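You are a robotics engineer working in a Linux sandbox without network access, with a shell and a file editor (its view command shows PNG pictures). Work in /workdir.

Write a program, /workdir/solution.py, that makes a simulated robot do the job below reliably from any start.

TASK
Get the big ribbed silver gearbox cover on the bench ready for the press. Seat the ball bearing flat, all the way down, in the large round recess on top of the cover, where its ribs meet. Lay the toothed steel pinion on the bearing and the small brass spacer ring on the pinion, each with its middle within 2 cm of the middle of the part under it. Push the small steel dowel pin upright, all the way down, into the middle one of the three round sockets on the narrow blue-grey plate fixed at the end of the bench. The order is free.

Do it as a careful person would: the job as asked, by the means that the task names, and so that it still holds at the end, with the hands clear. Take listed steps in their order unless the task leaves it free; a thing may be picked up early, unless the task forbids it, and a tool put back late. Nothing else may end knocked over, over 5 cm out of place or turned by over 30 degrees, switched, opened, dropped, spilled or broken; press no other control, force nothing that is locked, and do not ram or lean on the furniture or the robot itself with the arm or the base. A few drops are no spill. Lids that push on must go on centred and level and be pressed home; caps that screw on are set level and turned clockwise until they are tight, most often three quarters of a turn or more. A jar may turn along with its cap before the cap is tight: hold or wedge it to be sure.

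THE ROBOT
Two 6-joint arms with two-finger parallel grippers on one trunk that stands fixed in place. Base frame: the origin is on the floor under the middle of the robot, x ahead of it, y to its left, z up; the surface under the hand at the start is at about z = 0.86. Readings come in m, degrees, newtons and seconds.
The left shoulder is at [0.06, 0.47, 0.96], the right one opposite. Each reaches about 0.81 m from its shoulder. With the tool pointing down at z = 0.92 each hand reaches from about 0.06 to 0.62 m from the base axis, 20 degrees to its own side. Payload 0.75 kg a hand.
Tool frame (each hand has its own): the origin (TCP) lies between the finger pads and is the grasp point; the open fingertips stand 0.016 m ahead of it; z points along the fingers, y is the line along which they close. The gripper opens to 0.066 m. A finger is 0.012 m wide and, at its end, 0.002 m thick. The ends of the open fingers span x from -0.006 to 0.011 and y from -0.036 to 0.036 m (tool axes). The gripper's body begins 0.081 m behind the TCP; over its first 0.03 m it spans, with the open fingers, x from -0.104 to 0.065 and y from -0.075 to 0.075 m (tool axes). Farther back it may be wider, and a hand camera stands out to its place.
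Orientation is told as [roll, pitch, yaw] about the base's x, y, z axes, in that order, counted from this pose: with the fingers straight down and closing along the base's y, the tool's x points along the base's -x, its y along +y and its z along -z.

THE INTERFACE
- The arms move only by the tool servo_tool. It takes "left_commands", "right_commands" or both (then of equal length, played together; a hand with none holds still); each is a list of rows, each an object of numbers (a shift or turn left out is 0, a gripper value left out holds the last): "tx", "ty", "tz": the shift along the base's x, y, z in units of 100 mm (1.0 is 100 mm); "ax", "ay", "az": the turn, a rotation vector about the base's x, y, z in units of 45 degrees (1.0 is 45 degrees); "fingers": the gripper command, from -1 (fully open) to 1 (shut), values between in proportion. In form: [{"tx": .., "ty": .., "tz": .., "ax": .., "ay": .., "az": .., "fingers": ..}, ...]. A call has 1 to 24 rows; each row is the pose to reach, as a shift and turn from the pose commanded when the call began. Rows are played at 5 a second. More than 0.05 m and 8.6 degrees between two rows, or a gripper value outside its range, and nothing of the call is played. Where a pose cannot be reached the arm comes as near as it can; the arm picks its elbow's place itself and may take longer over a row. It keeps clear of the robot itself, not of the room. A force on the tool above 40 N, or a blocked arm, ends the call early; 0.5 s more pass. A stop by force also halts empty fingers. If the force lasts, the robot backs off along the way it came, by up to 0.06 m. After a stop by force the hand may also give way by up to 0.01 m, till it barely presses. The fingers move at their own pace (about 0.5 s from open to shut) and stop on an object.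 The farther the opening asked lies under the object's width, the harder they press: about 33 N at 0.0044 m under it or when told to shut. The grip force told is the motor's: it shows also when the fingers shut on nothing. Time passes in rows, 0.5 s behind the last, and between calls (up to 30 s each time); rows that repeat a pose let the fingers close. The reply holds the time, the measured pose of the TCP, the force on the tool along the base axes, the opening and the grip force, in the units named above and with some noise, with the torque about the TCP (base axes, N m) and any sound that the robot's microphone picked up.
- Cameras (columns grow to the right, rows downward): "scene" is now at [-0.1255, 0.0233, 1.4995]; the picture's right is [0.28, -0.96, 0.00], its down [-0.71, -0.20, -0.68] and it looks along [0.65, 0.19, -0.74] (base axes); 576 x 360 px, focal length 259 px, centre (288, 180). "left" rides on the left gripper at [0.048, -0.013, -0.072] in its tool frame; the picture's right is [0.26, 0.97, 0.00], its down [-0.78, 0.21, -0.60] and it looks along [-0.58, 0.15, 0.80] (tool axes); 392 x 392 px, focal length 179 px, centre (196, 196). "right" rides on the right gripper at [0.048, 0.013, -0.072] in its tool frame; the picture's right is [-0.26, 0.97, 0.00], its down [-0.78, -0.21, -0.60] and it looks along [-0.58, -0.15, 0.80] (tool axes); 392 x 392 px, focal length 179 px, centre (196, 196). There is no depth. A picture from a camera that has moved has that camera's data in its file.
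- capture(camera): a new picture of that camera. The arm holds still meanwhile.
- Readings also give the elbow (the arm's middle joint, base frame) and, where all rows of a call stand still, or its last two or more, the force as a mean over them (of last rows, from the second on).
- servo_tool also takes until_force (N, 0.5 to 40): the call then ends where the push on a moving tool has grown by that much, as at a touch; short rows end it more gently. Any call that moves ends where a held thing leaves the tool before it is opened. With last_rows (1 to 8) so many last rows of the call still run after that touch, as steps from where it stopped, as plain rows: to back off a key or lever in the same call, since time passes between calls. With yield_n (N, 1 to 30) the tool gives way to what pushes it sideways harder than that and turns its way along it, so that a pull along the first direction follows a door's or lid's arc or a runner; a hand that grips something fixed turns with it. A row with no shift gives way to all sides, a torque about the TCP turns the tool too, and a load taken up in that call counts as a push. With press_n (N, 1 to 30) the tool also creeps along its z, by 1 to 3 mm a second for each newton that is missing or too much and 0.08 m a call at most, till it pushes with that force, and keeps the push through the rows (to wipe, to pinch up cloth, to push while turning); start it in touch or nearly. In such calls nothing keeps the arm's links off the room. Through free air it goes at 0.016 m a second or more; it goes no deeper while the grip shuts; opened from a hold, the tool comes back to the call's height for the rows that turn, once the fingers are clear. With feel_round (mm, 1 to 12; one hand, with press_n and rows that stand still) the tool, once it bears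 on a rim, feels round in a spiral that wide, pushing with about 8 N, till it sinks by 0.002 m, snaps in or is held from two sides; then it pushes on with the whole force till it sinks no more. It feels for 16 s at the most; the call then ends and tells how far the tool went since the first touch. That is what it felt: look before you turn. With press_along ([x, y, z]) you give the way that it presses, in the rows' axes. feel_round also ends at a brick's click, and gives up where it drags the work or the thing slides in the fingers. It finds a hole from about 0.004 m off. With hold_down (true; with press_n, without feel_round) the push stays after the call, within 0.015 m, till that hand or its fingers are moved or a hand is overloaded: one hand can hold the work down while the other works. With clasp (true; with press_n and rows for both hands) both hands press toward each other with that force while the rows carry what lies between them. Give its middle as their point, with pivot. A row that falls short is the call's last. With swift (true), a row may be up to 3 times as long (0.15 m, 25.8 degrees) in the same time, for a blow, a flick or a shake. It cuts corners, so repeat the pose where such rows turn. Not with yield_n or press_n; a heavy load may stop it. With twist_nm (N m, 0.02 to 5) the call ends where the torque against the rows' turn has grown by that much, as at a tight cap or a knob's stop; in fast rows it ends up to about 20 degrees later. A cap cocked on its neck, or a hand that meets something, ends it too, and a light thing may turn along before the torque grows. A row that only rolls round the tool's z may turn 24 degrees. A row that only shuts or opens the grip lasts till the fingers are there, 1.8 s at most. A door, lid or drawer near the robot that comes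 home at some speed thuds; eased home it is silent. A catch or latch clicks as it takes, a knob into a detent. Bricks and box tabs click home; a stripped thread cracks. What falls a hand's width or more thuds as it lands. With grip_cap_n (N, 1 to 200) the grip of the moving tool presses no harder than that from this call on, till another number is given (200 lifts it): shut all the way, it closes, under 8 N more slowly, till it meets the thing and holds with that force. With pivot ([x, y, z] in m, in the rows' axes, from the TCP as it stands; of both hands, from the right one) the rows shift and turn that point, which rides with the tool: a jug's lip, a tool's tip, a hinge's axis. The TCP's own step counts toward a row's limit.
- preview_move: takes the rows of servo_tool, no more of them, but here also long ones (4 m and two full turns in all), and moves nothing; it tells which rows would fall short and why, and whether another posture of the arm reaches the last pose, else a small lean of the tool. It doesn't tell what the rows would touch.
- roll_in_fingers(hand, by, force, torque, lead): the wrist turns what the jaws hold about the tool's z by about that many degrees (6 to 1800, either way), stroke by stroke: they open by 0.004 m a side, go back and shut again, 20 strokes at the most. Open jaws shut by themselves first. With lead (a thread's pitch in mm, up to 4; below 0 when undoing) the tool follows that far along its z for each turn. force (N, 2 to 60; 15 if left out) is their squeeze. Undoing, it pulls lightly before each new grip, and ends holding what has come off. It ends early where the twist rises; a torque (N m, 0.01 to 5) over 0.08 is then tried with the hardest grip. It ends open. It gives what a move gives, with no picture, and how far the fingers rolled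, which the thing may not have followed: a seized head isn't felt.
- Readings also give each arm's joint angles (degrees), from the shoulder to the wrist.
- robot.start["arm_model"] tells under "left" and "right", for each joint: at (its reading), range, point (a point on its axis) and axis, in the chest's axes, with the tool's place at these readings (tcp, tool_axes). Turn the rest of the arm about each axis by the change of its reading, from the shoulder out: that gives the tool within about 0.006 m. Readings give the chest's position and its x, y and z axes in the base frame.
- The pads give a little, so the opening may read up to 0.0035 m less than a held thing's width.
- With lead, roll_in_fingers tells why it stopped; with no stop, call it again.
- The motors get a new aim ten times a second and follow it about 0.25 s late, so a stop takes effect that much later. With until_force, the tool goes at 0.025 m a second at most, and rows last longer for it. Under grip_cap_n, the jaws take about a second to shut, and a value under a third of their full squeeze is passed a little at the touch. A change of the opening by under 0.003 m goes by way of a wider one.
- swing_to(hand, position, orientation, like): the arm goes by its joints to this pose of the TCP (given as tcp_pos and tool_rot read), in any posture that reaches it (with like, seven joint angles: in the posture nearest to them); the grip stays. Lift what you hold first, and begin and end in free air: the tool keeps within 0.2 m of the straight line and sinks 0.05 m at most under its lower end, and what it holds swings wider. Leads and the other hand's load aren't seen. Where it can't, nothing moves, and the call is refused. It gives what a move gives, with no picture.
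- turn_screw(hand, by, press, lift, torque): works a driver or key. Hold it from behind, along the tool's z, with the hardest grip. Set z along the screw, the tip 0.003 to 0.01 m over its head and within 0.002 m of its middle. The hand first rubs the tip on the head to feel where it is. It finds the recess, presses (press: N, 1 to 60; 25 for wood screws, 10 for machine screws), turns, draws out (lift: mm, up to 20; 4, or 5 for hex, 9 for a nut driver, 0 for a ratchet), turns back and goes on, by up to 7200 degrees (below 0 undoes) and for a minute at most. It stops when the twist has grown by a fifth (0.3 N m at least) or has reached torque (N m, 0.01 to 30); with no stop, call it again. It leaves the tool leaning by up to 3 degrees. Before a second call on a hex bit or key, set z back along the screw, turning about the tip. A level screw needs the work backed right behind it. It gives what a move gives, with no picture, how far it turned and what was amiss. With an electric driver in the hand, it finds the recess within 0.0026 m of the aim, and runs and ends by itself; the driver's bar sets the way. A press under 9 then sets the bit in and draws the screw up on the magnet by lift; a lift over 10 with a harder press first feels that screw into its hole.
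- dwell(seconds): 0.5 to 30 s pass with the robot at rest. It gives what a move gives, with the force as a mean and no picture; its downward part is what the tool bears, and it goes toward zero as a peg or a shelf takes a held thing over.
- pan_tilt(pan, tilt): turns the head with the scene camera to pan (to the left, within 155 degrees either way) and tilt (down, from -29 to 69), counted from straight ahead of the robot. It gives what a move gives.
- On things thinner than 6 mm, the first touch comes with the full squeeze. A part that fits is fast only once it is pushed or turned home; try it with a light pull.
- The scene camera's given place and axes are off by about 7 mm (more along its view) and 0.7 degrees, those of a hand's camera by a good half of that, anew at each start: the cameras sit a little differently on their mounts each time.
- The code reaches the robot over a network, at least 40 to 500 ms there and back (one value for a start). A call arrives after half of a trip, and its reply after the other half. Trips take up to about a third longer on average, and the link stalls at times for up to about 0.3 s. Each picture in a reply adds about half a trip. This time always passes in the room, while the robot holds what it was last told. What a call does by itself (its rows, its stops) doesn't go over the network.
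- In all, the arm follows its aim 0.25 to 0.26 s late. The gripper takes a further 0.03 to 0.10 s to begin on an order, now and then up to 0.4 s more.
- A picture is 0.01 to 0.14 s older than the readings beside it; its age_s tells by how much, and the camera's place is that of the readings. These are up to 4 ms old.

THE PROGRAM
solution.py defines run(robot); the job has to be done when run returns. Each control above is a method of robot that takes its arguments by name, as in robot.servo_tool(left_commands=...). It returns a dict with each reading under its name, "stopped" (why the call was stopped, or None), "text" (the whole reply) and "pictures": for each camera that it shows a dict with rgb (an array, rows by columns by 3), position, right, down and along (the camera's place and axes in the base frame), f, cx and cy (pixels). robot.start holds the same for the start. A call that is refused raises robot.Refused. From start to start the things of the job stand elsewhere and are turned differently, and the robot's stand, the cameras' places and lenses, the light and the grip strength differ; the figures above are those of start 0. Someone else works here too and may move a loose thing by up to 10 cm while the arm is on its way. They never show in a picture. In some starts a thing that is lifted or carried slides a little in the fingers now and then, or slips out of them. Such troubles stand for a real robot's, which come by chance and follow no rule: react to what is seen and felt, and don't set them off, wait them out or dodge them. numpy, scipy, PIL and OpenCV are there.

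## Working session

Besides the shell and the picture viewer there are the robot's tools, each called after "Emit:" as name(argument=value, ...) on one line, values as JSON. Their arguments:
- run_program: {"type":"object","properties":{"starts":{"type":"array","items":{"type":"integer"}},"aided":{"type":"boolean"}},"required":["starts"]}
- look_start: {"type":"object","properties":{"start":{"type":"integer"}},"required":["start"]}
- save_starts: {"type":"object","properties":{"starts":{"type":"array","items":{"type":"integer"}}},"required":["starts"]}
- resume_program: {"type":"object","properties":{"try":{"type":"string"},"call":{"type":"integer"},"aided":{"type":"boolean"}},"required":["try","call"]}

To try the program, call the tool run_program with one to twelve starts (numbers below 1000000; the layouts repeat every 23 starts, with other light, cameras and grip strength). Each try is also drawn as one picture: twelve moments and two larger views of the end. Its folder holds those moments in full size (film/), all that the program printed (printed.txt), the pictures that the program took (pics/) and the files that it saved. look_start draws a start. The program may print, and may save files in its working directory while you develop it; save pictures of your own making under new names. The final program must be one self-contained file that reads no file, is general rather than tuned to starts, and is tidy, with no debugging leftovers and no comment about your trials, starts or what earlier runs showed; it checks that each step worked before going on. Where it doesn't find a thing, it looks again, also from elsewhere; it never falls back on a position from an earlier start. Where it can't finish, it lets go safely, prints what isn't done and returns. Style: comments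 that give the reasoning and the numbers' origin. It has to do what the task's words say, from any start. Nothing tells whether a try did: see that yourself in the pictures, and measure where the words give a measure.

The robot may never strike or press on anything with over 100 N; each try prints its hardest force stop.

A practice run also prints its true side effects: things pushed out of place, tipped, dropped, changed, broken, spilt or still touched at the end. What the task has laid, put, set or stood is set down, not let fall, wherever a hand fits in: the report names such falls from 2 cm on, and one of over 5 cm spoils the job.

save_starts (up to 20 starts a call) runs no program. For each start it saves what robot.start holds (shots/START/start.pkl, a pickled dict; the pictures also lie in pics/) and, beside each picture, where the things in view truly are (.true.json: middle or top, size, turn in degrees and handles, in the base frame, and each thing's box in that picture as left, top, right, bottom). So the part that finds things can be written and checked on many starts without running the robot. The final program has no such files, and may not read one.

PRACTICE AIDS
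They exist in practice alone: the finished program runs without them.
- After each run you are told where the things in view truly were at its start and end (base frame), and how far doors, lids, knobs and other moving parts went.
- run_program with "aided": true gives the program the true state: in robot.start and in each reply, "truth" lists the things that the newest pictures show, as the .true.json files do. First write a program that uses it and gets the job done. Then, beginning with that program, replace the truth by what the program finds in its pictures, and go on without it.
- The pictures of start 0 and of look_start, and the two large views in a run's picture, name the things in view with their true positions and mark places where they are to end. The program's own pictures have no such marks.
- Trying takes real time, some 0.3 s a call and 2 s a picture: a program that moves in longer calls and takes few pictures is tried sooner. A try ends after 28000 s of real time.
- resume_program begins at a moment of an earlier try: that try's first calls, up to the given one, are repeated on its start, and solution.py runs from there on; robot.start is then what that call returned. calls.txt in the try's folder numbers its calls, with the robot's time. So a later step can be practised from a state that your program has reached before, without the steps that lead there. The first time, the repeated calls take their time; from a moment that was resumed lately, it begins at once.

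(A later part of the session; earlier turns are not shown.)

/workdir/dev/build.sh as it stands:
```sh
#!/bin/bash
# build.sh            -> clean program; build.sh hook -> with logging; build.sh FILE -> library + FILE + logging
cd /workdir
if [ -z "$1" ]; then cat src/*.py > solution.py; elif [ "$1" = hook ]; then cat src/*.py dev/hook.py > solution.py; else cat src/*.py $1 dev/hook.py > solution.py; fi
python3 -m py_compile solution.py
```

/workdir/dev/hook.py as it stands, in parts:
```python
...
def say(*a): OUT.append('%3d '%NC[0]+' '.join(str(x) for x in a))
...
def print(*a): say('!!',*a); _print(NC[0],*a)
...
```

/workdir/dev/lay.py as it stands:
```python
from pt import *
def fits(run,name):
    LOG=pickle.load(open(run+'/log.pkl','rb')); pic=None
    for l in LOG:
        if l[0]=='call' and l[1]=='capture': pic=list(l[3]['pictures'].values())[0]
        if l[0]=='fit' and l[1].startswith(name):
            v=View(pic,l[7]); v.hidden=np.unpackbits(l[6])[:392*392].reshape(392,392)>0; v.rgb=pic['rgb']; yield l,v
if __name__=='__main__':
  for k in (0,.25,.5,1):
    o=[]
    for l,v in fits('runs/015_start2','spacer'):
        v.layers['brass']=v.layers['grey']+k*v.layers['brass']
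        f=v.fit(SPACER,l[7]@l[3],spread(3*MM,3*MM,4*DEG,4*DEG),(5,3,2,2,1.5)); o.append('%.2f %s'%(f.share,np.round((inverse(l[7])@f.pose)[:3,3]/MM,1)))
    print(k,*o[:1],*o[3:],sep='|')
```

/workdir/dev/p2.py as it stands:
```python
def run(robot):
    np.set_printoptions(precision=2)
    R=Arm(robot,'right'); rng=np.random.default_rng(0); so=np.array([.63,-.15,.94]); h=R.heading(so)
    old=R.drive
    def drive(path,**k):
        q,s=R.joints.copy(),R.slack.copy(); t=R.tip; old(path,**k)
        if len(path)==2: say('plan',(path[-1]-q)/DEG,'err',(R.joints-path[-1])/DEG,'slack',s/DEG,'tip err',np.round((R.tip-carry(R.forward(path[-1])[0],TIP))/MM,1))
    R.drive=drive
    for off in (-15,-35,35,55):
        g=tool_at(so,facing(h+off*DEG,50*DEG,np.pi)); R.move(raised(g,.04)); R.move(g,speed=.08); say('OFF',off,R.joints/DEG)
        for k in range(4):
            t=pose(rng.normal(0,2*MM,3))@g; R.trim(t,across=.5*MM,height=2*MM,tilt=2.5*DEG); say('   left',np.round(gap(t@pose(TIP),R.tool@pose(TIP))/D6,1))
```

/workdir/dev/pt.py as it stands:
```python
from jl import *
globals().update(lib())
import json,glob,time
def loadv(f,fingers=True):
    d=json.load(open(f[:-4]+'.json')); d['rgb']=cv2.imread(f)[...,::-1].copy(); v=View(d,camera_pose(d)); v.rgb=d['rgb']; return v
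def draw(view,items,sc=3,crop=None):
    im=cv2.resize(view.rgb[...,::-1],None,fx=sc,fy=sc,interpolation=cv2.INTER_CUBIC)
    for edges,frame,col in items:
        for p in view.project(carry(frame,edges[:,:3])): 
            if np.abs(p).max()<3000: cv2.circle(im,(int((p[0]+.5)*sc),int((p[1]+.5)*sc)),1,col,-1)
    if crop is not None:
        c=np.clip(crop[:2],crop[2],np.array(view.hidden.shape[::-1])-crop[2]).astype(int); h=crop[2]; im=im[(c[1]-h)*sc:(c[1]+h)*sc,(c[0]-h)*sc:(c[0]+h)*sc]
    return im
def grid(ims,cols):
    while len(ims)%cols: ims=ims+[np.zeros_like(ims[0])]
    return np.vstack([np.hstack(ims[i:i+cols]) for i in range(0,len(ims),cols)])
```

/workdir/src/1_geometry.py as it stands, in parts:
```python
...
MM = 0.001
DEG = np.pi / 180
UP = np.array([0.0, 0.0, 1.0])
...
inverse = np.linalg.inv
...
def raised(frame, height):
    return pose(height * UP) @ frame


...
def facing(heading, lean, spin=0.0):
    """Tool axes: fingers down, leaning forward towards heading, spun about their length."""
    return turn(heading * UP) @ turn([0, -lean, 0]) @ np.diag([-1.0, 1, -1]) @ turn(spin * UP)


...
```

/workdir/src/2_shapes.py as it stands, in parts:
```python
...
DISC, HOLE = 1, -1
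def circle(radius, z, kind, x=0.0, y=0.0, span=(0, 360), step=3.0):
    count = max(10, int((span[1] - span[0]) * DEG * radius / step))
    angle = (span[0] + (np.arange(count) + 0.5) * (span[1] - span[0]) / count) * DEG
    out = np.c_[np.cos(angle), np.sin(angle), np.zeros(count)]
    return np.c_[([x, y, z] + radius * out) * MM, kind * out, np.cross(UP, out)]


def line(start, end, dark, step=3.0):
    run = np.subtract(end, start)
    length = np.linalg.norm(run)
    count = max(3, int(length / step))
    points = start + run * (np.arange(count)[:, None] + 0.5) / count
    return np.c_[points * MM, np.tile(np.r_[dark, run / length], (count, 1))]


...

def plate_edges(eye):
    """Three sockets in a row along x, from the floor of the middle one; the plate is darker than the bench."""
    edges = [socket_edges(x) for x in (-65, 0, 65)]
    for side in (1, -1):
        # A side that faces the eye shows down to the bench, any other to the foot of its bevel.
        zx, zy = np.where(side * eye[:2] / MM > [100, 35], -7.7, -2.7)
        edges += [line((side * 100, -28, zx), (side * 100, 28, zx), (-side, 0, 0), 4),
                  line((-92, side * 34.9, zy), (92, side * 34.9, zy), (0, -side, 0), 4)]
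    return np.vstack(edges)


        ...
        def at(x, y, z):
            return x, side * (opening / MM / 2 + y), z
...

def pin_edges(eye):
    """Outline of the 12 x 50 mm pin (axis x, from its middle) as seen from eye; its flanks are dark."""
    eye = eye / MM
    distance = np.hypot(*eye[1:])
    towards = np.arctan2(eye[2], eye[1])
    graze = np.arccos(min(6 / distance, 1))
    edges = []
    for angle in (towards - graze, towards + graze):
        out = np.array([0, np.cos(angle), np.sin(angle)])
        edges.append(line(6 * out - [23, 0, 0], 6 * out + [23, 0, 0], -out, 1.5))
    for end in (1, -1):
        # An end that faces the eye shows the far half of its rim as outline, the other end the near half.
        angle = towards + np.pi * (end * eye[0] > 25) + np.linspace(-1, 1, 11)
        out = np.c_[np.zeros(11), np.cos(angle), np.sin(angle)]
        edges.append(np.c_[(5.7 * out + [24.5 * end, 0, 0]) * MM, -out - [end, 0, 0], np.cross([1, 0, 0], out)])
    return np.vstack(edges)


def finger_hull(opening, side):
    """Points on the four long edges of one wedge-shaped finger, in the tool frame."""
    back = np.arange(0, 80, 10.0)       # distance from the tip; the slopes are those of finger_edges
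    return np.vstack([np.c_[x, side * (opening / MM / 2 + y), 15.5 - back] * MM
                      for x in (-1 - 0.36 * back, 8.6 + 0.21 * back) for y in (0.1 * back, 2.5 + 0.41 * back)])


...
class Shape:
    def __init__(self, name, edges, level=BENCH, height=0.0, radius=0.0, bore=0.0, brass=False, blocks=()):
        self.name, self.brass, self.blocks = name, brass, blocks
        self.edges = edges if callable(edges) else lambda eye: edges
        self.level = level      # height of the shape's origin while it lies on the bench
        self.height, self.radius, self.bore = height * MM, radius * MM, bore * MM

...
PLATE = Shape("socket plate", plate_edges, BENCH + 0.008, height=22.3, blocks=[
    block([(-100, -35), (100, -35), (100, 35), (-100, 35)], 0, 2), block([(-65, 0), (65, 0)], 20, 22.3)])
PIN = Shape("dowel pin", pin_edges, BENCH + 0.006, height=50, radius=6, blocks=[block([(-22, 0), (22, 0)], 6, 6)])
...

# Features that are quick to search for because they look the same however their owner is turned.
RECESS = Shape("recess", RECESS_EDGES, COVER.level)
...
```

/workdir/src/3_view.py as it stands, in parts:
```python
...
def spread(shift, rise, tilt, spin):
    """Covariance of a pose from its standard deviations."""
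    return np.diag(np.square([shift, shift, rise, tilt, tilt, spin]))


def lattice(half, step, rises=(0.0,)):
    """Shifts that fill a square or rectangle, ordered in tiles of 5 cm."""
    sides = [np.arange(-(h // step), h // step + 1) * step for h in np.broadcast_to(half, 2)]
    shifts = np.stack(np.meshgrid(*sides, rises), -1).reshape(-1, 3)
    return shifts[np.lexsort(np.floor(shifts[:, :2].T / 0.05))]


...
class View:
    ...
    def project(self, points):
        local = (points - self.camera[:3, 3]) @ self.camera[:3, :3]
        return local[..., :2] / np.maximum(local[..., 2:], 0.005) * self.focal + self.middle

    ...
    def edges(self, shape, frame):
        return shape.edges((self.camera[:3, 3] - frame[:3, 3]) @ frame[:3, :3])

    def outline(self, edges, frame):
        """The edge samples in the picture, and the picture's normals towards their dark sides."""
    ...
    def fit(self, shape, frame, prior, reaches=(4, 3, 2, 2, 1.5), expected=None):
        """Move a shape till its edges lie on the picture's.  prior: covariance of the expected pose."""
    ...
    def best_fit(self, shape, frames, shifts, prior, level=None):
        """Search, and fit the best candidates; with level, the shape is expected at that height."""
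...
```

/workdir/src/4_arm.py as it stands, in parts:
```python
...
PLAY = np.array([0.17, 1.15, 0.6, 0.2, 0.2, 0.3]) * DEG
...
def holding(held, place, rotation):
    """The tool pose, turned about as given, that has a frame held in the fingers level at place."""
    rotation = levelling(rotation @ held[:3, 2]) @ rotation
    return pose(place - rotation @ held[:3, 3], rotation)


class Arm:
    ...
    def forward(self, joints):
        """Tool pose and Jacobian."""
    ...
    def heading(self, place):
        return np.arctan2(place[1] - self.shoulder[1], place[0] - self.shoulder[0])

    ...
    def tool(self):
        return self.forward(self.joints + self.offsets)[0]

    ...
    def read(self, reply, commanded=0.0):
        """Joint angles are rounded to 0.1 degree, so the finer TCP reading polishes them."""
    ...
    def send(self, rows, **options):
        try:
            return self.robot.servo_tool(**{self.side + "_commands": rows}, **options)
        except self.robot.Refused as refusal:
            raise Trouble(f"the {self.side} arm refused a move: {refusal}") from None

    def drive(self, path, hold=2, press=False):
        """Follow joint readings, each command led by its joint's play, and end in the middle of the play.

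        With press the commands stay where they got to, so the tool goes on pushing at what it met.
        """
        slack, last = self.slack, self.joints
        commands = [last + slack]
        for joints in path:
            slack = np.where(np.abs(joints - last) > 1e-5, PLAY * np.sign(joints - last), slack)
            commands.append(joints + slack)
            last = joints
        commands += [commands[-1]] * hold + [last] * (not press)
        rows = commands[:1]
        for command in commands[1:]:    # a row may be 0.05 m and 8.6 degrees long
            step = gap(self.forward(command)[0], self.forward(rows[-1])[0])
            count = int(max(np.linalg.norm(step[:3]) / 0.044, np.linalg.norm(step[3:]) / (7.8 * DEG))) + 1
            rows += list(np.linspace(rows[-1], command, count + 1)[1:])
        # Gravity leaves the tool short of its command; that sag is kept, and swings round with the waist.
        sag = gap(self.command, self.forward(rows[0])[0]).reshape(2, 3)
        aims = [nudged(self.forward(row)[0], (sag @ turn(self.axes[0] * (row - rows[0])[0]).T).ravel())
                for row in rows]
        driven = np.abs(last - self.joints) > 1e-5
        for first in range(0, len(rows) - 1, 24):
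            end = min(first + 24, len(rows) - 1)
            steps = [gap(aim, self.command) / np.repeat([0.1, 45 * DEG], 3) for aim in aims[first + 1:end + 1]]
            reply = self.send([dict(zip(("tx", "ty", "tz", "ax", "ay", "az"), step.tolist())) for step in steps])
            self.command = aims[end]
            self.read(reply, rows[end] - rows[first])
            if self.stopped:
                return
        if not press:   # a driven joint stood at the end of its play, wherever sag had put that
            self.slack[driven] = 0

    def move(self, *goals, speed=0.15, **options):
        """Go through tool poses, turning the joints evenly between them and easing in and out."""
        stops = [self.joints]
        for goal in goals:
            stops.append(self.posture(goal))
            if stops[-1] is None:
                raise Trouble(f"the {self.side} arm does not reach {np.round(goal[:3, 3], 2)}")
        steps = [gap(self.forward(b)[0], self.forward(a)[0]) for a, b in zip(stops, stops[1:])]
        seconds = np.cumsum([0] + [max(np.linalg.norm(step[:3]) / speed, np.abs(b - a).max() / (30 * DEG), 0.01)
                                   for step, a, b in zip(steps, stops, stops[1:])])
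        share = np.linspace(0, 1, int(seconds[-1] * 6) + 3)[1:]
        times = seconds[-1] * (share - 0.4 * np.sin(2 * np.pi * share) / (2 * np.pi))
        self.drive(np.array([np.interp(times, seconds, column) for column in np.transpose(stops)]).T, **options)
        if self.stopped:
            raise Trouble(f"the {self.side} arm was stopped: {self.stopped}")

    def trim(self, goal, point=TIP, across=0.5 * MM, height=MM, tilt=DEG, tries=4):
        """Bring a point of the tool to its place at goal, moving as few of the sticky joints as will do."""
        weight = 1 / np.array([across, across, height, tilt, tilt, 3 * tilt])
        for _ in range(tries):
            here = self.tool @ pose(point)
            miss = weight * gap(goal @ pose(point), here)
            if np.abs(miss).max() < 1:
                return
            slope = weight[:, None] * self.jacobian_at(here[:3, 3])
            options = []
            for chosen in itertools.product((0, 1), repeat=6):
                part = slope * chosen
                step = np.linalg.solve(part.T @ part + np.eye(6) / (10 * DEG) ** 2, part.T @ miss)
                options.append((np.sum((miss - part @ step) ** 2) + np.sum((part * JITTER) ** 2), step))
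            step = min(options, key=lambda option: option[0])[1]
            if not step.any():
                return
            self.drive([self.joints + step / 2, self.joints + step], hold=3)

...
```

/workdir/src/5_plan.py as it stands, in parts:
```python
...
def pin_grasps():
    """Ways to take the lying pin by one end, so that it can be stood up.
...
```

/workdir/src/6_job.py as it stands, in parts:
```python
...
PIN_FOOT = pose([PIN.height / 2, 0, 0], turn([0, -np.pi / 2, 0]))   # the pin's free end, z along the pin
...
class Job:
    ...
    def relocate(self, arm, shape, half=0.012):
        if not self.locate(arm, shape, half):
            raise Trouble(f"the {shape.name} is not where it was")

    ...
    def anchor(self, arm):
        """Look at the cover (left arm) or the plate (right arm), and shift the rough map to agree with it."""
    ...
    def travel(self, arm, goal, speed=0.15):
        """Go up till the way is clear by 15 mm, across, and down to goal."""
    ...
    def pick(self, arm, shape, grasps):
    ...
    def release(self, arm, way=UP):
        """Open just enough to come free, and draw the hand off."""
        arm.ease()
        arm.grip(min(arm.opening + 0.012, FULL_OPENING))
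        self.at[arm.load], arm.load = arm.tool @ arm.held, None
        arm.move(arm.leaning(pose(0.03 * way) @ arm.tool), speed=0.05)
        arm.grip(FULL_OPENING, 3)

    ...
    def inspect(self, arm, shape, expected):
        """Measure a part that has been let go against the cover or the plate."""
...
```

```bash
cd /workdir && sed 's/  */ /g; s/ 0\. / 0 /g' runs/018_start0/trace.txt | cut -c1-200
```

```text
 3 OFF -15 [ 34.18 32.21 77.56 -36.31 26.28 -133.6 ]
 4 plan [ 0 0.18 0 0. -0.57 -0.31] err [ 0.03 0.23 -0.49 0 0.17 0.01] slack [0. 0 0. 0 0. 0.] tip err [1.3 0.9 0.8]
 5 plan [ 0 0. 0 0.83 0.52 -0.57] err [ 0.15 -0. -0.19 -0.43 0.19 0.47] slack [-0.03 0 0.49 -0. 0 0. ] tip err [0.1 1. 1.5]
 6 plan [ 0 0. 0 -0.14 0.29 0.26] err [ 0.05 0 -0.07 0.05 -0.29 -0.26] slack [-0.15 0 0.19 0 0. 0 ] tip err [0.2 1.6 1.1]
 7 plan [ 0 0. 0 -0.23 0.47 0.51] err [ 0.03 -0.02 -0.03 -0.17 -0.39 0.59] slack [-0.05 -0. 0.07 0 0. 0 ] tip err [0.5 1.4 1.4]
 7 left [-0.4 -1.4 -1.8 -0.5 0.2 0.4]
 8 plan [0. 0 0. 0 0.72 0 ] err [ 0.01 0.01 -0.09 -0.11 0.3 -0.3 ] slack [-0.03 0.02 0.03 0 0. 0 ] tip err [ 0.1 -0.7 0.1]
 9 plan [ 0 0. 0 0.16 -0.18 0 ] err [ 0.04 -0.02 -0.22 0.55 0.16 -0.6 ] slack [-0.01 -0.01 0.09 0.11 0 0.3 ] tip err [-0.2 0.9 1. ]
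 10 plan [ 0 0.21 0 -0.45 0.14 0.66] err [ 0.01 -0.02 -0.32 -0.05 0.15 -0.86] slack [-0.04 0.02 0.22 0 0. 0.6 ] tip err [0.9 0.4 2.4]
 11 plan [0. 0 0. 0.62 0.34 0.35] err [ 0.02 -0.02 -0.06 -0.22 -0.23 0.65] slack [-0.01 0 0.32 0 0. 0 ] tip err [0.5 0.8 1.4]
 11 left [-0.5 -0.8 -2.5 -0.3 -0.3 1.2]
 12 plan [ 0 0.68 0 -0.99 -1.05 0.3 ] err [ 0.06 0.08 -0.08 -0.01 -0.32 -0.3 ] slack [-0.02 0.02 0.06 0 0. 0 ] tip err [0.2 1.7 0.3]
 13 plan [ 0 0. 0 -0.29 0.47 0.68] err [ 0 -0.01 -0.13 0.29 0.31 -0.28] slack [-0.06 0 0.08 0 0. 0 ] tip err [-0.2 -0.4 0.1]
 13 left [ 0.1 0.4 0.2 0.2 -0. 0.8]
 14 plan [ 0 -0.77 0 3.23 1.94 -2.54] err [ 0.03 0.27 -0.21 -0.22 0.05 0.14] slack [-0. 0.01 0.13 0 0. 0 ] tip err [ 0.7 0.4 -1.4]
 15 plan [ 0 -0.17 0 0. 0.25 -0.2 ] err [ 0.19 0.07 -0.39 -0.1 0.16 0.1 ] slack [-0.03 0 0.21 0 0. 0 ] tip err [0.2 2.2 2. ]
 16 plan [ 0 0. 0 -0.23 0.62 0.65] err [ 0.05 -0.05 -0.02 -0.08 -0.13 0.05] slack [-0.19 0 0.39 0.1 0 0. ] tip err [0. 0.9 1. ]
 17 plan [ 0 0.16 0 -0.24 0.18 0.42] err [ 0.03 -0.19 -0.38 -0.05 0.04 0.08] slack [-0.05 0.05 0.02 0 0. 0 ] tip err [1.1 1. 5. ]
 17 left [-1.2 -1. -5.1 0.3 -1.4 2.1]
 19 OFF -35 [ 39.59 38.61 66.68 -48.51 46.48 -109.3 ]
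 20 plan [ 0 -0.35 0 2.35 0 -2.35] err [ 0.02 0.29 -0.06 0.06 0.02 0.05] slack [0. 0 0. 0 0. 0.] tip err [-0.1 0.3 -2.9]
 21 plan [ 0 -0.22 0 -0.17 0 0.34] err [-0.01 0.18 -0.05 -0.24 -0.23 0.36] slack [-0.02 0 0.06 0 -0.02 0 ] tip err [ 0.8 0.5 -1. ]
 22 plan [ 0 -0.17 0 0.34 0.28 -0.44] err [ 0.01 -0.02 -0.48 0.26 0.14 -0.36] slack [0.01 0 0.05 0 0.23 0 ] tip err [0.8 1.1 2.9]
 23 plan [0. 0.19 0 0.19 0.37 0 ] err [ 0.15 -0.19 -0.45 0.09 0.11 -0.1 ] slack [-0.01 0 0.48 0 0. 0 ] tip err [0.3 2.3 5.1]
 23 left [-0.3 -2.3 -5.2 -0.6 -1.4 -0.7]
 24 plan [ 0 0.63 0 -2.04 0.13 1.8 ] err [-0.03 -0.22 -0.04 -0.03 -0.1 -0.4 ] slack [-0.15 0 0.45 0 0. 0.1 ] tip err [0.5 0.2 2.9]
 25 plan [0. 0.22 0 0.17 0.12 0.4 ] err [ 0.04 -0.05 -0.33 0.11 0.09 0.3 ] slack [0.03 0 0.04 0 0. 0 ] tip err [0.4 1. 2.6]
 26 plan [ 0 0.21 0 0. 0.28 -0.27] err [ 0 -0.16 0.02 -0.09 -0.38 -0.13] slack [-0.04 0 0.33 0 0. 0 ] tip err [0.6 1.2 2.3]
 27 plan [0. 0.17 0 0. 0.35 0.11] err [-0.12 0.12 -0.1 0.11 0.24 0.09] slack [-0. 0 -0.02 0.09 0 0. ] tip err [ 0.5 -1.7 -1.1]
 27 left [-0.7 1.8 1.1 0.1 -0.9 0.7]
 28 plan [ 0 0. 0 0. -1.42 -0.81] err [-0.02 -0.02 -0.13 -0.41 -0.19 0.31] slack [ 0.12 0 0.1 -0.11 0 0. ] tip err [1.3 0.3 2.1]
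 29 plan [ 0 0. 0 0.69 0.29 -0.59] err [-0.09 0 -0.59 0.22 0.21 -0.61] slack [0.02 0.02 0.13 0.41 0 0. ] tip err [1.6 0.1 3.6]
 30 plan [ 0 0.18 0 0.78 0.27 -0.33] err [ 0.05 0.4 -0.54 -0.19 -0.08 0.23] slack [ 0.09 -0. 0.59 0 0. 0 ] tip err [ 1.5 1.7 -0.2]
 31 plan [ 0 -0.16 0 0.48 0.69 -0.34] err [-0.05 0.1 -0.27 -0.18 -0.37 0.14] slack [-0.05 0 0.54 0 0. 0 ] tip err [1.7 1.2 1.6]
 31 left [-1.7 -1.2 -1.6 -0.5 -0.8 -0.6]
 32 plan [ 0 0. 0 -0.88 1.04 0.96] err [-0. -0.03 -0.49 -0. 0.56 0.14] slack [0.05 0 0.27 0 0. 0 ] tip err [ 0.7 -0.8 3.2]
 33 plan [ 0 0.3 0 0.47 0 -0.8 ] err [ 0.06 -0.08 -1.08 0.13 0.12 -0.2 ] slack [0. 0.03 0.49 0 0. 0 ] tip err [2.2 2.9 8.2]
 34 plan [0. 0.55 0 0.51 0.94 0.32] err [ 0 -0. -0.63 0.18 -0.04 -0.22] slack [-0.06 0 1.08 0 -0.12 0 ] tip err [1.5 1.8 4.2]
 35 plan [0. 0.25 0 0.32 0.65 0 ] err [-0.01 0.2 -0.95 -0.01 -0.03 -0. ] slack [-0. 0 0.63 0 0. 0 ] tip err [2.7 2.1 4.5]
 35 left [-2.7 -2.1 -4.5 -0.6 -1.2 1.9]
 39 OFF 35 [ 19. 38.61 65.99 48.4 46.79 109. ]
 40 plan [ 0 0.47 0 0. -1.07 0.71] err [-0.05 0.19 -0.12 0.21 -0.12 -0.01] slack [0. 0 0. 0 0. 0.] tip err [ 1. -0.1 -0.8]
 41 plan [ 0 0. 0 0. 0.27 -0.22] err [-0.01 -0.06 0.02 -0.11 0.13 0.02] slack [ 0.05 0 0.12 -0.21 0 0. ] tip err [-0.5 -0.2 0.2]
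 41 left [ 0.4 -0. 0.9 -0.1 0 0.8]
 42 plan [ 0 -0.53 0 -1.11 1. 0.61] err [-0.04 0.29 -0.32 0.11 0.1 0.19] slack [ 0.01 0.06 -0.02 0.11 0 0. ] tip err [ 0.9 0.2 -0.9]
 43 plan [ 0 -0.15 0 -0.21 0.27 -0.13] err [-0.02 0.1 -0.09 0.11 -0.29 -0.27] slack [0.04 0 0.32 0 0. 0 ] tip err [ 1.4 -0.1 0 ]
 44 plan [ 0 0. 0 -0.1 0.4 0.17] err [ 0.01 -0.02 0.01 0.1 0.02 0.03] slack [0.02 0 0.09 0 0. 0 ] tip err [-0.1 0.3 0.3]
 44 left [ 0.1 -0.3 0.2 0.6 -0.4 -0.2]
 44 left [-0.1 0.2 -0.6 0.6 -0.4 -0.2]
 45 plan [ 0 0.2 0 0.93 -0.91 -0.44] err [-0.02 -0.16 -0.11 -0.23 -0.02 0.04] slack [-0.01 0.02 -0.01 0 0. 0 ] tip err [ 0.6 -0.5 2.1]
 46 plan [ 0 0.22 0 0.25 0.16 -0.14] err [ 0.02 -0.23 -0.15 0.04 0.28 0.14] slack [0.02 0 0.11 0 0. 0 ] tip err [-0.5 0.7 3.5]
 47 plan [ 0 0.28 0 -0.28 -0.16 0 ] err [ 0.01 -0.19 0.19 0.09 -0.54 -0.1 ] slack [-0.02 0 0.15 0 0. 0 ] tip err [ 1.2 -0.4 1.5]
 48 plan [0. 0 0. 0 0.36 0.17] err [-0. -0.04 -0.26 -0.19 0.71 0.23] slack [-0.01 0 -0.19 0 0. 0.1 ] tip err [-1.6 0.5 1.1]
 48 left [ 1.6 -0.4 -2.3 -0. -0.2 0 ]
 48 Traceback (most recent call last):
 File "solution.py", line 1110, in run
 try: _run(Spy(robot))
 ~~~~^^^^^^^^^^^^
 File "solution.py", line 1056, in run
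 g=tool_at(so,facing(h+off*DEG,50*DEG,np.pi)); R.move(raised(g,.04)); R.move(g,speed=.08); say('OFF',off,R.joints/DEG)
 ~~~~~~^^^^^^^^^^^^^^^
 File "solution.py", line 622, in move
 raise Trouble(f"the {self.side} arm does not reach {np.round(goal[:3, 3], 2)}")
<run_path>.Trouble: the right arm does not reach [ 0.63 -0.16 0.99]
```

```bash
cd /workdir && python3 - <<'E'
s=open('src/4_arm.py').read()
s=s.replace('''        slack, last = self.slack, self.joints
        commands = [last + slack]
''','''        first_joints = last = self.joints
        commands, slack = [last + self.slack], self.slack * press
''')
s=s.replace('''        if not press:   # a driven joint stood at the end of its play, wherever sag had put that
            self.slack[driven] = 0
''','''        if not press:
            # A driven joint stood at the end of its play, wherever sag had put that, so its command is now in
            # the middle.  One that slipped by itself has its command towards the end that it slipped to.
            slipped = np.clip(2 * (self.joints - first_joints), -0.7 * PLAY, 0.7 * PLAY)
            self.slack = np.where(driven, 0, slipped)
''')
open('src/4_arm.py','w').write(s)
s=open('dev/p2.py').read()
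s=s.replace("for off in (-15,-35,35,55):","for off in (-15,-30,25):").replace("range(4)","range(5)").replace("raised(g,.04)","raised(g,.03)")
open('dev/p2.py','w').write(s)
E
dev/build.sh dev/p2.py
```

```text
(no output)
```

Emit:
run_program(starts=[0], aided=true)

```text
start 0: the program ran to its end; ended at 98 s after 43 calls; force stops 0; side effects: none; picture: runs/019_start0/film.png
truly, at the start (base frame, m): ball bearing middle [0.365, 0.076, 0.868], turned -93.0 degrees; cover bearing seat top [0.57, 0.22, 0.911], turned -44.0 degrees; steel pinion middle [0.34, 0.35, 0.871], turned 103.0 degrees; twelve millimetre brass spacer middle [0.277, -0.049, 0.866], turned 42.0 degrees; dowel pin middle [0.445, -0.06, 0.866], turned -90.0 degrees; middle dowel socket top [0.63, -0.15, 0.868], turned -90.0 degrees; gearbox cover middle [0.575, 0.171, 0.895], turned -90.0 degrees; upper bench drawer middle [0.439, 0.147, 0.713], slid to 0.0 (shut 0.0, open 0.38); sponge middle [0.45, 0.55, 0.876]
truly, at the end (base frame, m): ball bearing middle [0.365, 0.076, 0.868], turned -93.0 degrees; cover bearing seat top [0.57, 0.22, 0.911], turned -44.0 degrees; steel pinion middle [0.34, 0.35, 0.871], turned 103.0 degrees; twelve millimetre brass spacer middle [0.277, -0.049, 0.866], turned 42.0 degrees; dowel pin middle [0.445, -0.06, 0.866], turned -90.0 degrees; middle dowel socket top [0.63, -0.15, 0.868], turned -90.0 degrees; gearbox cover middle [0.575, 0.171, 0.895], turned -90.0 degrees; upper bench drawer middle [0.439, 0.147, 0.713], slid to 0.0 (shut 0.0, open 0.38); sponge middle [0.45, 0.55, 0.876]
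truly, parts that move: upper bench drawer slides from 0 (shut) to 380 (open) mm: 0 at the start, 0 to 0 on the way, 0 at the end
calls 43 t 98 cpu 0
```

```bash
cd /workdir && sed 's/  */ /g; s/ 0\. / 0 /g' runs/019_start0/trace.txt | cut -c1-200
```

```text
 3 OFF -15 [ 34.37 32.23 77.78 -36.31 26.19 -133.8 ]
 4 plan [ 0 0.16 0 -1.61 -0.55 1.66] err [-0.02 0.19 -0.62 1.01 0.03 -0.76] slack [0. 0 0. 0 0. 0.] tip err [1.1 2. 1.5]
 5 plan [ 0 0. 0 0.39 0.78 -0.37] err [ 0.05 -0. 0.01 -0.59 0.13 0.57] slack [-0.04 0 -0.42 0 0. 0 ] tip err [ 0.2 -0.5 0.2]
 5 left [-0.2 0.5 0.2 0.1 0.3 0.3]
 5 left [-0.2 -0.3 -0.3 0.1 0.3 0.3]
 6 plan [ 0 0.53 0 -1.18 -1.23 0.94] err [-0.01 0.13 0.4 -0.62 -0.28 0.66] slack [ 0.1 -0. 0.03 0 0. 0 ] tip err [-0.6 -0.7 -3.4]
 7 plan [ 0 -0.22 0 -0.36 -0.29 0.31] err [-0.07 0.18 -0.33 0.26 -0.02 -0.21] slack [-0.01 0 0.42 0 0. 0 ] tip err [1.2 0.3 0.3]
 8 plan [ 0 0. 0 0.92 0.33 -0.88] err [-0.02 0.01 0.1 -0.12 -0.03 0.18] slack [-0.12 0 -0.42 0 0. 0 ] tip err [-0.1 -0.5 -0.6]
 8 left [-0. 0.4 1.9 -0.3 0.9 -0.2]
 9 plan [ 0 -0.96 0 3.92 2. -3.47] err [ 0.02 0.19 -0.17 0.09 0.21 -0.33] slack [-0.04 0.01 0.19 0 0. 0 ] tip err [ 0.1 0 -1.4]
 9 left [ 0.2 -0.4 1.5 0.2 -1. -0. ]
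 10 plan [ 0 0. 0 1.39 0.33 -1.31] err [ 0.02 -0.01 0 0.11 0.08 -0.19] slack [ 0.03 0 -0.34 0 0. 0 ] tip err [-0.3 0.1 -0.2]
 10 left [ 0.3 -0.1 1. 0.4 -1.7 -0.3]
 12 OFF -30 [ 38.82 36.92 69.99 -47.7 41.28 -112.6 ]
 13 plan [ 0 0. 0 -0.69 0.24 0.84] err [-0.1 0.01 -0.09 0.3 0.06 -0.34] slack [0. 0 0. 0 0. 0.] tip err [ 0.4 -0.7 -0. ]
 14 plan [ 0 -0.17 0 0.44 0 -0.84] err [ 0.07 0.13 -0.09 -0.04 0.02 0.14] slack [-0.12 0.02 -0.19 0 0. 0 ] tip err [-0.1 0.8 -0.8]
 15 plan [ 0 0. 0 -0.31 0 1.08] err [ 0.02 -0.01 -0.02 0.11 0.09 -0.18] slack [ 0.12 0 -0.18 0 0.05 0 ] tip err [-0.3 0 -0. ]
 15 left [ 0.1 -0.3 0.2 -0.2 0.1 0.7]
 16 plan [ 0 0.21 0 -0.95 -1.11 0 ] err [-0. -0.2 0.27 -0.26 -0.21 0.2 ] slack [ 0.03 -0.02 -0.04 0 0.14 0 ] tip err [-0.2 -0.2 1. ]
 16 left [ 0.3 0.1 -0.9 -0. 1.1 -0.5]
 17 plan [ 0 0.26 0 -1.88 0.44 2. ] err [-0.07 0.17 -0.57 0.29 0.07 -0.3 ] slack [-0.01 0 0.42 0 0. 0.21] tip err [1.6 0.6 1.7]
 18 plan [ 0 0. 0 0.89 0.4 -0.59] err [ 0.07 -0.02 0.57 -0.6 -0.41 0.19] slack [-0.12 0 -0.42 0 0. 0 ] tip err [-0.9 0.2 -2.3]
 19 plan [ 0 -0.16 0 -0.5 0 0.4 ] err [-0.21 0.13 -0.03 0.32 0.02 0.1 ] slack [ 0.12 -0.05 0.42 0 0. 0 ] tip err [ 0.8 -1.8 -1.8]
 20 plan [ 0 -0.24 0 0.73 -0.37 -0.9 ] err [ 0.21 0.2 -0.03 -0.03 -0.34 0 ] slack [-0.12 0 -0.07 0 0.04 0 ] tip err [-0.8 3.3 -1.6]
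 20 left [ 0.8 -3.3 1.6 -0.1 1.4 -0.3]
 21 plan [ 0 0. 0 -0.16 0.46 0.31] err [ 0.01 -0.03 -0. -0.34 0.24 0.49] slack [ 0.12 0 -0.06 0 0. 0 ] tip err [ 0.2 -1. 0.7]
 22 plan [ 0 0. 0 0.32 -0.22 -0.42] err [-0.01 -0.02 -0.01 0.48 0.32 -0.78] slack [ 0.02 -0.05 -0.01 0 0. 0 ] tip err [-0.8 -0.8 -0.9]
 23 plan [ 0 0. 0 -0.37 -0.32 0.56] err [-0.02 -0.02 -0.07 0.18 0.32 -0.16] slack [-0.03 -0.04 -0.03 0 0. 0 ] tip err [-0.2 -1. 0.1]
 24 plan [ 0 0. 0 0. -0.28 0 ] err [ 0.03 0 0.1 -0.4 -0.52 0.5 ] slack [-0.05 -0.05 -0.14 0 0. 0 ] tip err [0.5 1.5 0.5]
 24 left [-0.5 -1.5 -1.8 -0.3 1.6 -0. ]
 25 plan [ 0 -0.5 0 2.3 1.34 -1.85] err [-0.05 0.07 -0.01 -0.1 -0.05 -0.15] slack [ 0.06 0 0.2 -0.14 0 0.21] tip err [ 0.5 -0.4 -0.5]
 25 left [-0.3 0.2 0.6 0.1 0.2 0.3]
 29 OFF 25 [ 21.08 34.84 73.49 45.4 36.38 117.9 ]
 30 plan [ 0 0. 0 1.7 -0.39 -1.79] err [ 0.25 -0.02 -0.2 -0.29 -0.5 0.29] slack [0. 0 0. 0 0. 0.] tip err [1.1 1.8 2. ]
 31 plan [ 0 0. 0 -1.32 0.36 1.28] err [-0.12 0.03 0.1 0.71 0.13 -0.78] slack [ 0.12 -0.04 -0.41 0 0. 0 ] tip err [-0.2 -0.1 -0.1]
 31 left [ 0.2 0.1 -0.1 -0.2 0.1 -0.4]
 32 plan [ 0 0.23 0 1.32 -1.04 -0.73] err [ 0.12 0.01 0.4 -0.01 -0.14 -0.17] slack [-0.12 0.06 0.2 0 0. 0 ] tip err [-1.7 0.4 -3. ]
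 33 plan [ 0 -0.18 0 0.16 -0.49 0.18] err [-0. 0.13 -0.6 -0.26 0.08 0.62] slack [0.12 0 0.42 0 0. 0 ] tip err [1.9 0.5 2.5]
 34 plan [ 0 0. 0 -0.84 0.61 0.34] err [-0.03 -0.01 0 -0.36 0.19 0.26] slack [-0. 0 -0.42 0 0. 0 ] tip err [-0.4 -0.7 -0.7]
 35 plan [ 0 0. 0 0.55 -0.13 -0.4 ] err [ 0 0.02 -0.12 -0.24 0.22 0.1 ] slack [-0.07 -0.02 0 0. 0 0. ] tip err [-0.3 0.1 -0. ]
 35 left [ 0.3 -0. -0.7 -0.6 0.5 0.3]
 36 plan [ 0 -0.22 0 -0.94 0.66 0.66] err [ 0.03 0.17 0.39 0.44 -0.34 -0.46] slack [ 0.01 0.04 -0.23 0 0. 0 ] tip err [-0.6 0 -3.6]
 37 plan [ 0 -0.31 0 0. -0.13 0.12] err [-0.15 0.25 -0.36 0.39 0.03 -0.32] slack [0.06 0 0.42 0 0. 0 ] tip err [ 2. -0.4 0.4]
 38 plan [ 0 0. 0 0. 0.56 -0.19] err [ 0.01 -0.02 0.29 -0.4 -0.07 -0.01] slack [-0.12 0 -0.42 0.14 0 0. ] tip err [-0.9 -1. -2.4]
 39 plan [ 0 0. 0 0.79 -0.28 -0.41] err [ 0.06 0.01 -0.49 -0.59 0.3 1.11] slack [ 0.02 -0.04 0.42 -0.14 0 0. ] tip err [0.6 0.6 2.2]
 39 left [-0.6 -0.7 -1.1 -0.6 0 0. ]
 40 plan [ 0 0. 0 -1.11 -1.07 1.22] err [-0. 0 0.37 0.61 -0.45 -0.62] slack [ 0.11 0.01 -0.42 0 0. 0 ] tip err [ 0 -0.1 -1.3]
 40 left [-0. 0 1.9 -0.4 0.6 1.3]
 41 plan [ 0 0.41 0 2.67 0 -2.5 ] err [-0.05 -0.43 0.12 -0.08 0.41 -0.4 ] slack [-0. 0 0.42 0 0. 0 ] tip err [-1.4 -0.3 3.3]
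 42 plan [ 0 0.44 0 0.63 -0.46 -0.43] err [ 0 0.05 -0.63 -0.02 -0.05 0.53] slack [-0.11 0 0.25 0 0.14 0 ] tip err [2.5 0.8 4.2]
 43 plan [ 0 0. 0 -1.25 0.78 0.57] err [ 0.04 0.01 0.32 0.16 -0.36 -0.17] slack [ 0.01 0 -0.42 0 0. 0 ] tip err [-0.3 -0.2 -1.8]
 43 left [ 0.3 0.4 0.6 -1.1 0.9 0.2]
```

```bash
cd /workdir && python3 - <<'E'
s=open('src/4_arm.py').read()
a=s.index("        if not press:\n            # A driven"); b=s.index("    def move(self")
s=s[:a]+'''        if not press:   # each joint stood at the end of its play, wherever sag had put that
            self.slack = np.zeros(6)

'''+s[b:]
s=s.replace('''        first_joints = last = self.joints
''','''        last = self.joints
''').replace('''        driven = np.abs(last - self.joints) > 1e-5
''','').replace("tilt=DEG, tries=4):","tilt=DEG, tries=8):")
open('src/4_arm.py','w').write(s)
E
cat > dev/pm.py <<'E'
from lay import *
ims=[]
for run,calls in (('runs/017_start7',(46,51,71,75,80,83,87)),('runs/017_start0',(33,))):
  for l,v in fits(run,'dowel held'):
    if l[9] in calls:
        c=v.project(l[8][:3,3]); v.rgb=np.clip(255*(v.rgb/255.)**.8,0,255).astype(np.uint8); ims.append(draw(v,[],5,(c[0],c[1]-5,40)))
cv2.imwrite('v/a.png',grid(ims,4))
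E
python3 dev/pm.py
```

```text
(no output)
```

View /workdir/v/a.png

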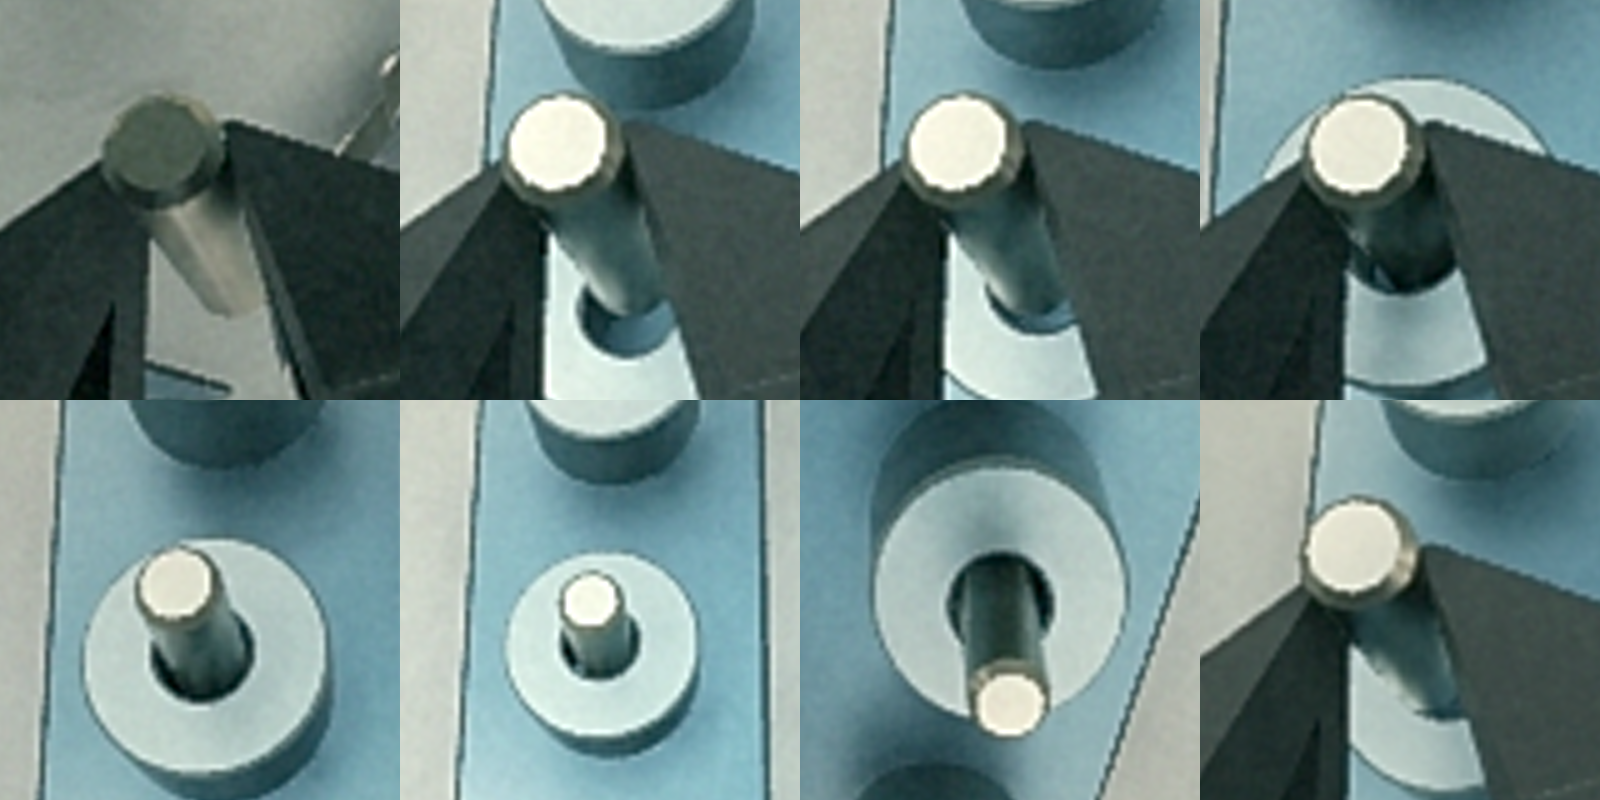

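```bash
cd /workdir && cat > dev/pm.py <<'E'
from lay import *
P={l[9]:l[7]@l[3] for l,v in fits('runs/017_start7','socket')}
for r in (4.6,4.8,5.0):
  top=Shape('t',circle(r,0,DISC,step=.8),radius=5)
  for l,v in fits('runs/017_start7','dowel held'):
    if l[9] in (75,80,83,87):
        p=v.fit(PLATE,P.get(l[9],P[75]),spread(.01,.002,DEG,2*DEG),(8,6,4,3,2,2,1.5)).pose
        f=v.best_fit(top,[raised(p,.05)],lattice(.0031,MM),spread(.005,.01,DEG,DEG)); print(r,l[9],'%.2f'%f.share,(inverse(p)@f.pose)[:3,3]/MM)
E
python3 dev/pm.py
```

```text
4.6 75 1.00 [-1.91 -1.36 46.51]
4.6 80 1.00 [-0.91  0.07 46.26]
4.6 83 1.00 [-1.24  0.18 44.4 ]
4.6 87 1.00 [-0.3   0.56 47.84]
4.8 75 1.00 [-3.06 -2.05 43.27]
4.8 80 1.00 [-2.78 -0.73 42.17]
4.8 83 1.00 [-2.76 -0.29 39.92]
4.8 87 1.00 [-2.7  -0.25 43.91]
5.0 75 1.00 [-4.18 -2.69 40.18]
5.0 80 1.00 [-4.49 -1.48 38.37]
5.0 83 1.00 [-4.41 -0.8  35.05]
5.0 87 1.00 [-5.03 -1.   40.14]
```

```bash
cd /workdir && python3 - <<'E'
s=open('src/2_shapes.py').read()
a=s.index('def pin_edges'); b=s.index('def finger_hull')
s=s[:a]+'''def pin_edges(eye, up):
    """The 12 x 50 mm pin (axis x, from its middle) as seen from eye: a dark outline."""
    eye = eye / MM
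    distance = np.hypot(*eye[1:])
    towards = np.arctan2(eye[2], eye[1])
    graze = np.arccos(min(6 / distance, 1))
    edges = []
    for angle in (towards - graze, towards + graze):
        out = np.array([0, np.cos(angle), np.sin(angle)])
        edges.append(line(6 * out - [23, 0, 0], 6 * out + [23, 0, 0], -out, 1.5))
    for end in (1, -1):
        if end * up[0] > 0.7:   # an end face that looks up shows as a bright disc
            edges.append(PIN_TOP.edges(eye, up)[:, [2, 0, 1, 5, 3, 4, 8, 6, 7]] + np.eye(9)[0] * 25 * end * MM)
            continue
        # An end that faces the eye shows the far half of its rim as outline, the other end the near half.
        angle = towards + np.pi * (end * eye[0] > 25) + np.linspace(-1, 1, 15)
        out = np.c_[np.zeros(15), np.cos(angle), np.sin(angle)]
        edges.append(np.c_[(5.7 * out + [24.5 * end, 0, 0]) * MM, -out - [end, 0, 0], np.cross([1, 0, 0], out)])
    return np.vstack(edges)


'''+s[b:]
s=s.replace("def plate_edges(eye):","def plate_edges(eye, _up):").replace("lambda eye: edges","lambda eye, up: edges")
s=s.replace("# Features that are quick","PIN_TOP = Shape(\"pin's top\", circle(4.45, 0, DISC, step=0.6), radius=6)\n\n# Features that are quick")
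open('src/2_shapes.py','w').write(s)
s=open('src/3_view.py').read()
s=s.replace("@ frame[:3, :3])\n\n    def outline","@ frame[:3, :3], frame[2, :3])\n\n    def outline")
open('src/3_view.py','w').write(s)
E
cat > dev/p3.py <<'E'
exec(open_p1)
E
cat dev/p1.py > dev/p3.py; cat >> dev/p3.py <<'E'
def _sp(self):
    arm = self.right
    self.anchor(arm)
    self.pick(arm, PIN, list(pin_grasps()))
    nominal = facing(arm.heading(self.at[PLATE][:3, 3]) - 15 * DEG, 50 * DEG, np.pi)
    off=np.zeros(3)
    def over(height): return holding(arm.held @ PIN_FOOT, self.at[PLATE][:3, 3] + height * UP+off, nominal)
    self.travel(arm, over(PLATE.height + 0.018), speed=0.12)
    for k,a in enumerate((0,90,180,270)):
        off=2.8*MM*np.array([np.cos(a*DEG),np.sin(a*DEG),0])
        self.relocate(arm,PLATE); arm.trim(over(PLATE.height+.003),(arm.held@PIN_FOOT)[:3,3],across=.6*MM,height=2*MM,tilt=2*DEG); self.relocate(arm,PLATE)
        r=arm.send([{}]*3,press_n=10,feel_round=5,press_along=[0,0,-1]); arm.read(r); say('FEEL',r['stopped'],'|',[l for l in r['text'].split('\n') if not l.startswith(('left','right','chest','head','t:'))],r['t'])
        arm.command,arm.slack=arm.forward(arm.joints)[0],np.zeros(6)
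        self.relocate(arm,PLATE)
        if k<3: arm.move(over(PLATE.height+.012),speed=.03)
    self.release(arm, -arm.tool[:3, 2])
    self.inspect(arm, PIN, inverse(self.at[PLATE]) @ self.at[PIN])
Job.stand_pin=_sp
E
dev/build.sh dev/p3.py
```

```text
(no output)
```

Emit:
run_program(starts=[0], aided=true)

```text
start 0: the program ran to its end; ended at 251 s after 92 calls; force stops 0; side effects: none; picture: runs/020_start0/film.png
truly, at the start (base frame, m): ball bearing middle [0.365, 0.076, 0.868], turned -93.0 degrees; cover bearing seat top [0.57, 0.22, 0.911], turned -44.0 degrees; steel pinion middle [0.34, 0.35, 0.871], turned 103.0 degrees; twelve millimetre brass spacer middle [0.277, -0.049, 0.866], turned 42.0 degrees; dowel pin middle [0.445, -0.06, 0.866], turned -90.0 degrees; middle dowel socket top [0.63, -0.15, 0.868], turned -90.0 degrees; gearbox cover middle [0.575, 0.171, 0.895], turned -90.0 degrees; upper bench drawer middle [0.439, 0.147, 0.713], slid to 0.0 (shut 0.0, open 0.38); sponge middle [0.45, 0.55, 0.876]
truly, at the end (base frame, m): ball bearing middle [0.365, 0.076, 0.868], turned -93.0 degrees; cover bearing seat top [0.57, 0.22, 0.911], turned -44.0 degrees; steel pinion middle [0.34, 0.35, 0.871], turned 103.0 degrees; twelve millimetre brass spacer middle [0.277, -0.049, 0.866], turned 42.0 degrees; dowel pin middle [0.592, -0.17, 0.885], turned 121.0 degrees; middle dowel socket top [0.63, -0.15, 0.868], turned -90.0 degrees; sponge middle [0.45, 0.55, 0.876]
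truly, parts that move: upper bench drawer slides from 0 (shut) to 380 (open) mm: 0 at the start, 0 to 0 on the way, 0 at the end; lower bench drawer slides from 0 (shut) to 380 (open) mm: 0 at the start, 0 to 0 on the way, 0 at the end
calls 92 t 251 cpu 13
```

```bash
cd /workdir && tail -n +8 runs/020_start0/trace.txt | cut -c1-420| grep -v "fit socket"
```

```text
 12 grasp dowel pin 0 room 26
 16    fit dowel pin 0.89/80 [441.  -57.7 863.3] 0.2 x[57.3  1.1 -0.1] d [ 3.2 -1.2 -2.7 -0.2  0.1 -0.4] T[0.445, -0.06, 0.866]/90
 19    fit dowel pin 0.98/88 [440.2 -57.2 866.8] 0.1 x[57.3  0.7  0.1] d [-1.2  0.5  0.8  0.1 -0.1 -0.2] T[0.445, -0.06, 0.866]/90
 28    grip w 10.4 tip [428.9 -60.5 865.7]
 29   held [442.3 -60.3 866.1] 0.1 x[57.3  0.6 -0.1] T[0.447, -0.063, 0.866]/90
 31   held [443.7 -65.9 889.7] 1.5 x[57.3 -0.5 -1.4] T[0.448, -0.068, 0.889]/89
 35   held [ 622.3 -143.6  926.4] 89.4 x[ -0.6  -0.2 -57.3] T[0.628, -0.149, 0.927]/0
 35      rel [-2.3  1.9 29.4] [0.9 0.1] w 10.4 F [3.3, 2.1, -2.5]
 38   held [ 627.4 -144.4  921.1] 90.4 x[  0.5  -0.1 -57.3] T[0.634, -0.149, 0.924]/1
 38      rel [ 4.4  2.  27.1] [-0.5 -0.1] w 10.4 F [1.4, 0.6, -0.6]
 39 FEEL None | ['the right tool went since the first touch: [0.0015, -0.0092, -0.0015]'] 112.8
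 40   held [ 633.6 -151.8  912.1] 94.6 x[  4.2   2.2 -57.1] T[0.64, -0.156, 0.917]/8
 40      rel [11.4 -5.  18.7] [-4.2 -2.2] w 10.4 F [13.4, 11.7, 8.8]
 42   held [ 624.4 -152.3  911.4] 88.0 x[ -1.8  -1.2 -57.3] T[0.631, -0.157, 0.917]/4
 42      rel [-0.8 -7.5 18.5] [1.7 1.1] w 10.4 F [-10.4, -5.6, 7.2]
 51   held [ 625.2 -140.   920.1] 89.3 x[ -0.7  -0.  -57.3] T[0.632, -0.145, 0.926]/6
 51      rel [ 0.8  5.1 26.7] [0.7 0.1] w 10.4 F [-1.4, -0.7, -4.1]
 52 FEEL None | ['the right tool went since the first touch: [0.0028, 0.0062, -0.003]'] 150.3
 53   held [ 632.9 -132.7  908.7] 93.0 x[  2.6   1.6 -57.2] T[0.637, -0.138, 0.917]/1
 53      rel [ 9.2 13.2 15.8] [-2.6 -1.6] w 10.4 F [-3.7, 0.5, 11.7]
 55   held [ 625.6 -144.6  905.7] 88.3 x[ -1.6  -0.7 -57.3] T[0.631, -0.15, 0.914]/5
 55      rel [ 0.6  0.1 13.1] [1.6 0.7] w 10.4 F [5.1, 4.0, 3.5]
 64   held [ 623.4 -143.2  920.3] 88.2 x[ -1.8  -0.3 -57.3] T[0.63, -0.148, 0.928]/2
 64      rel [-1.6  2.1 27. ] [1.8 0.3] w 10.4 F [4.5, 3.1, -1.8]
 65 FEEL None | ['the right tool went since the first touch: [0.0011, 0.0029, -0.0029]'] 188.1
 66   held [ 629.1 -139.5  906.2] 92.0 x[  1.8   1.  -57.3] T[0.635, -0.145, 0.917]/5
 66      rel [ 5.2  6.  13.1] [-1.8 -1.1] w 10.4 F [-11.9, -11.9, 10.7]
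 68   held [ 619.7 -138.6  906.1] 88.3 x[ -1.5  -0.8 -57.3] T[0.627, -0.143, 0.917]/2
 68      rel [-4.9  6.1 13.1] [1.6 0.8] w 10.4 F [5.9, 4.5, 3.1]
 76   held [ 624.5 -145.9  919.8] 90.4 x[  0.4  -0.1 -57.3] T[0.631, -0.151, 0.931]/4
 76      rel [ 0.8 -0.6 26.6] [-0.5  0.1] w 10.4 F [6.5, 5.0, -1.9]
 77 FEEL None | ['the right tool went since the first touch: [-0.0033, -0.0006, -0.0041]'] 223.8
 78   held [ 625.  -145.4  901.8] 94.1 x[  3.8   1.7 -57.1] T[0.631, -0.15, 0.917]/10
 78      rel [2.3 0.7 9.2] [-3.8 -1.7] w 10.4 F [-15.0, -9.8, 12.6]
 90 PLACED dowel pin [ 1.4  3.4 15.2] 92.3 x[ -2.1  -0.9 -57.2] T[0.592, -0.17, 0.885]/119
```

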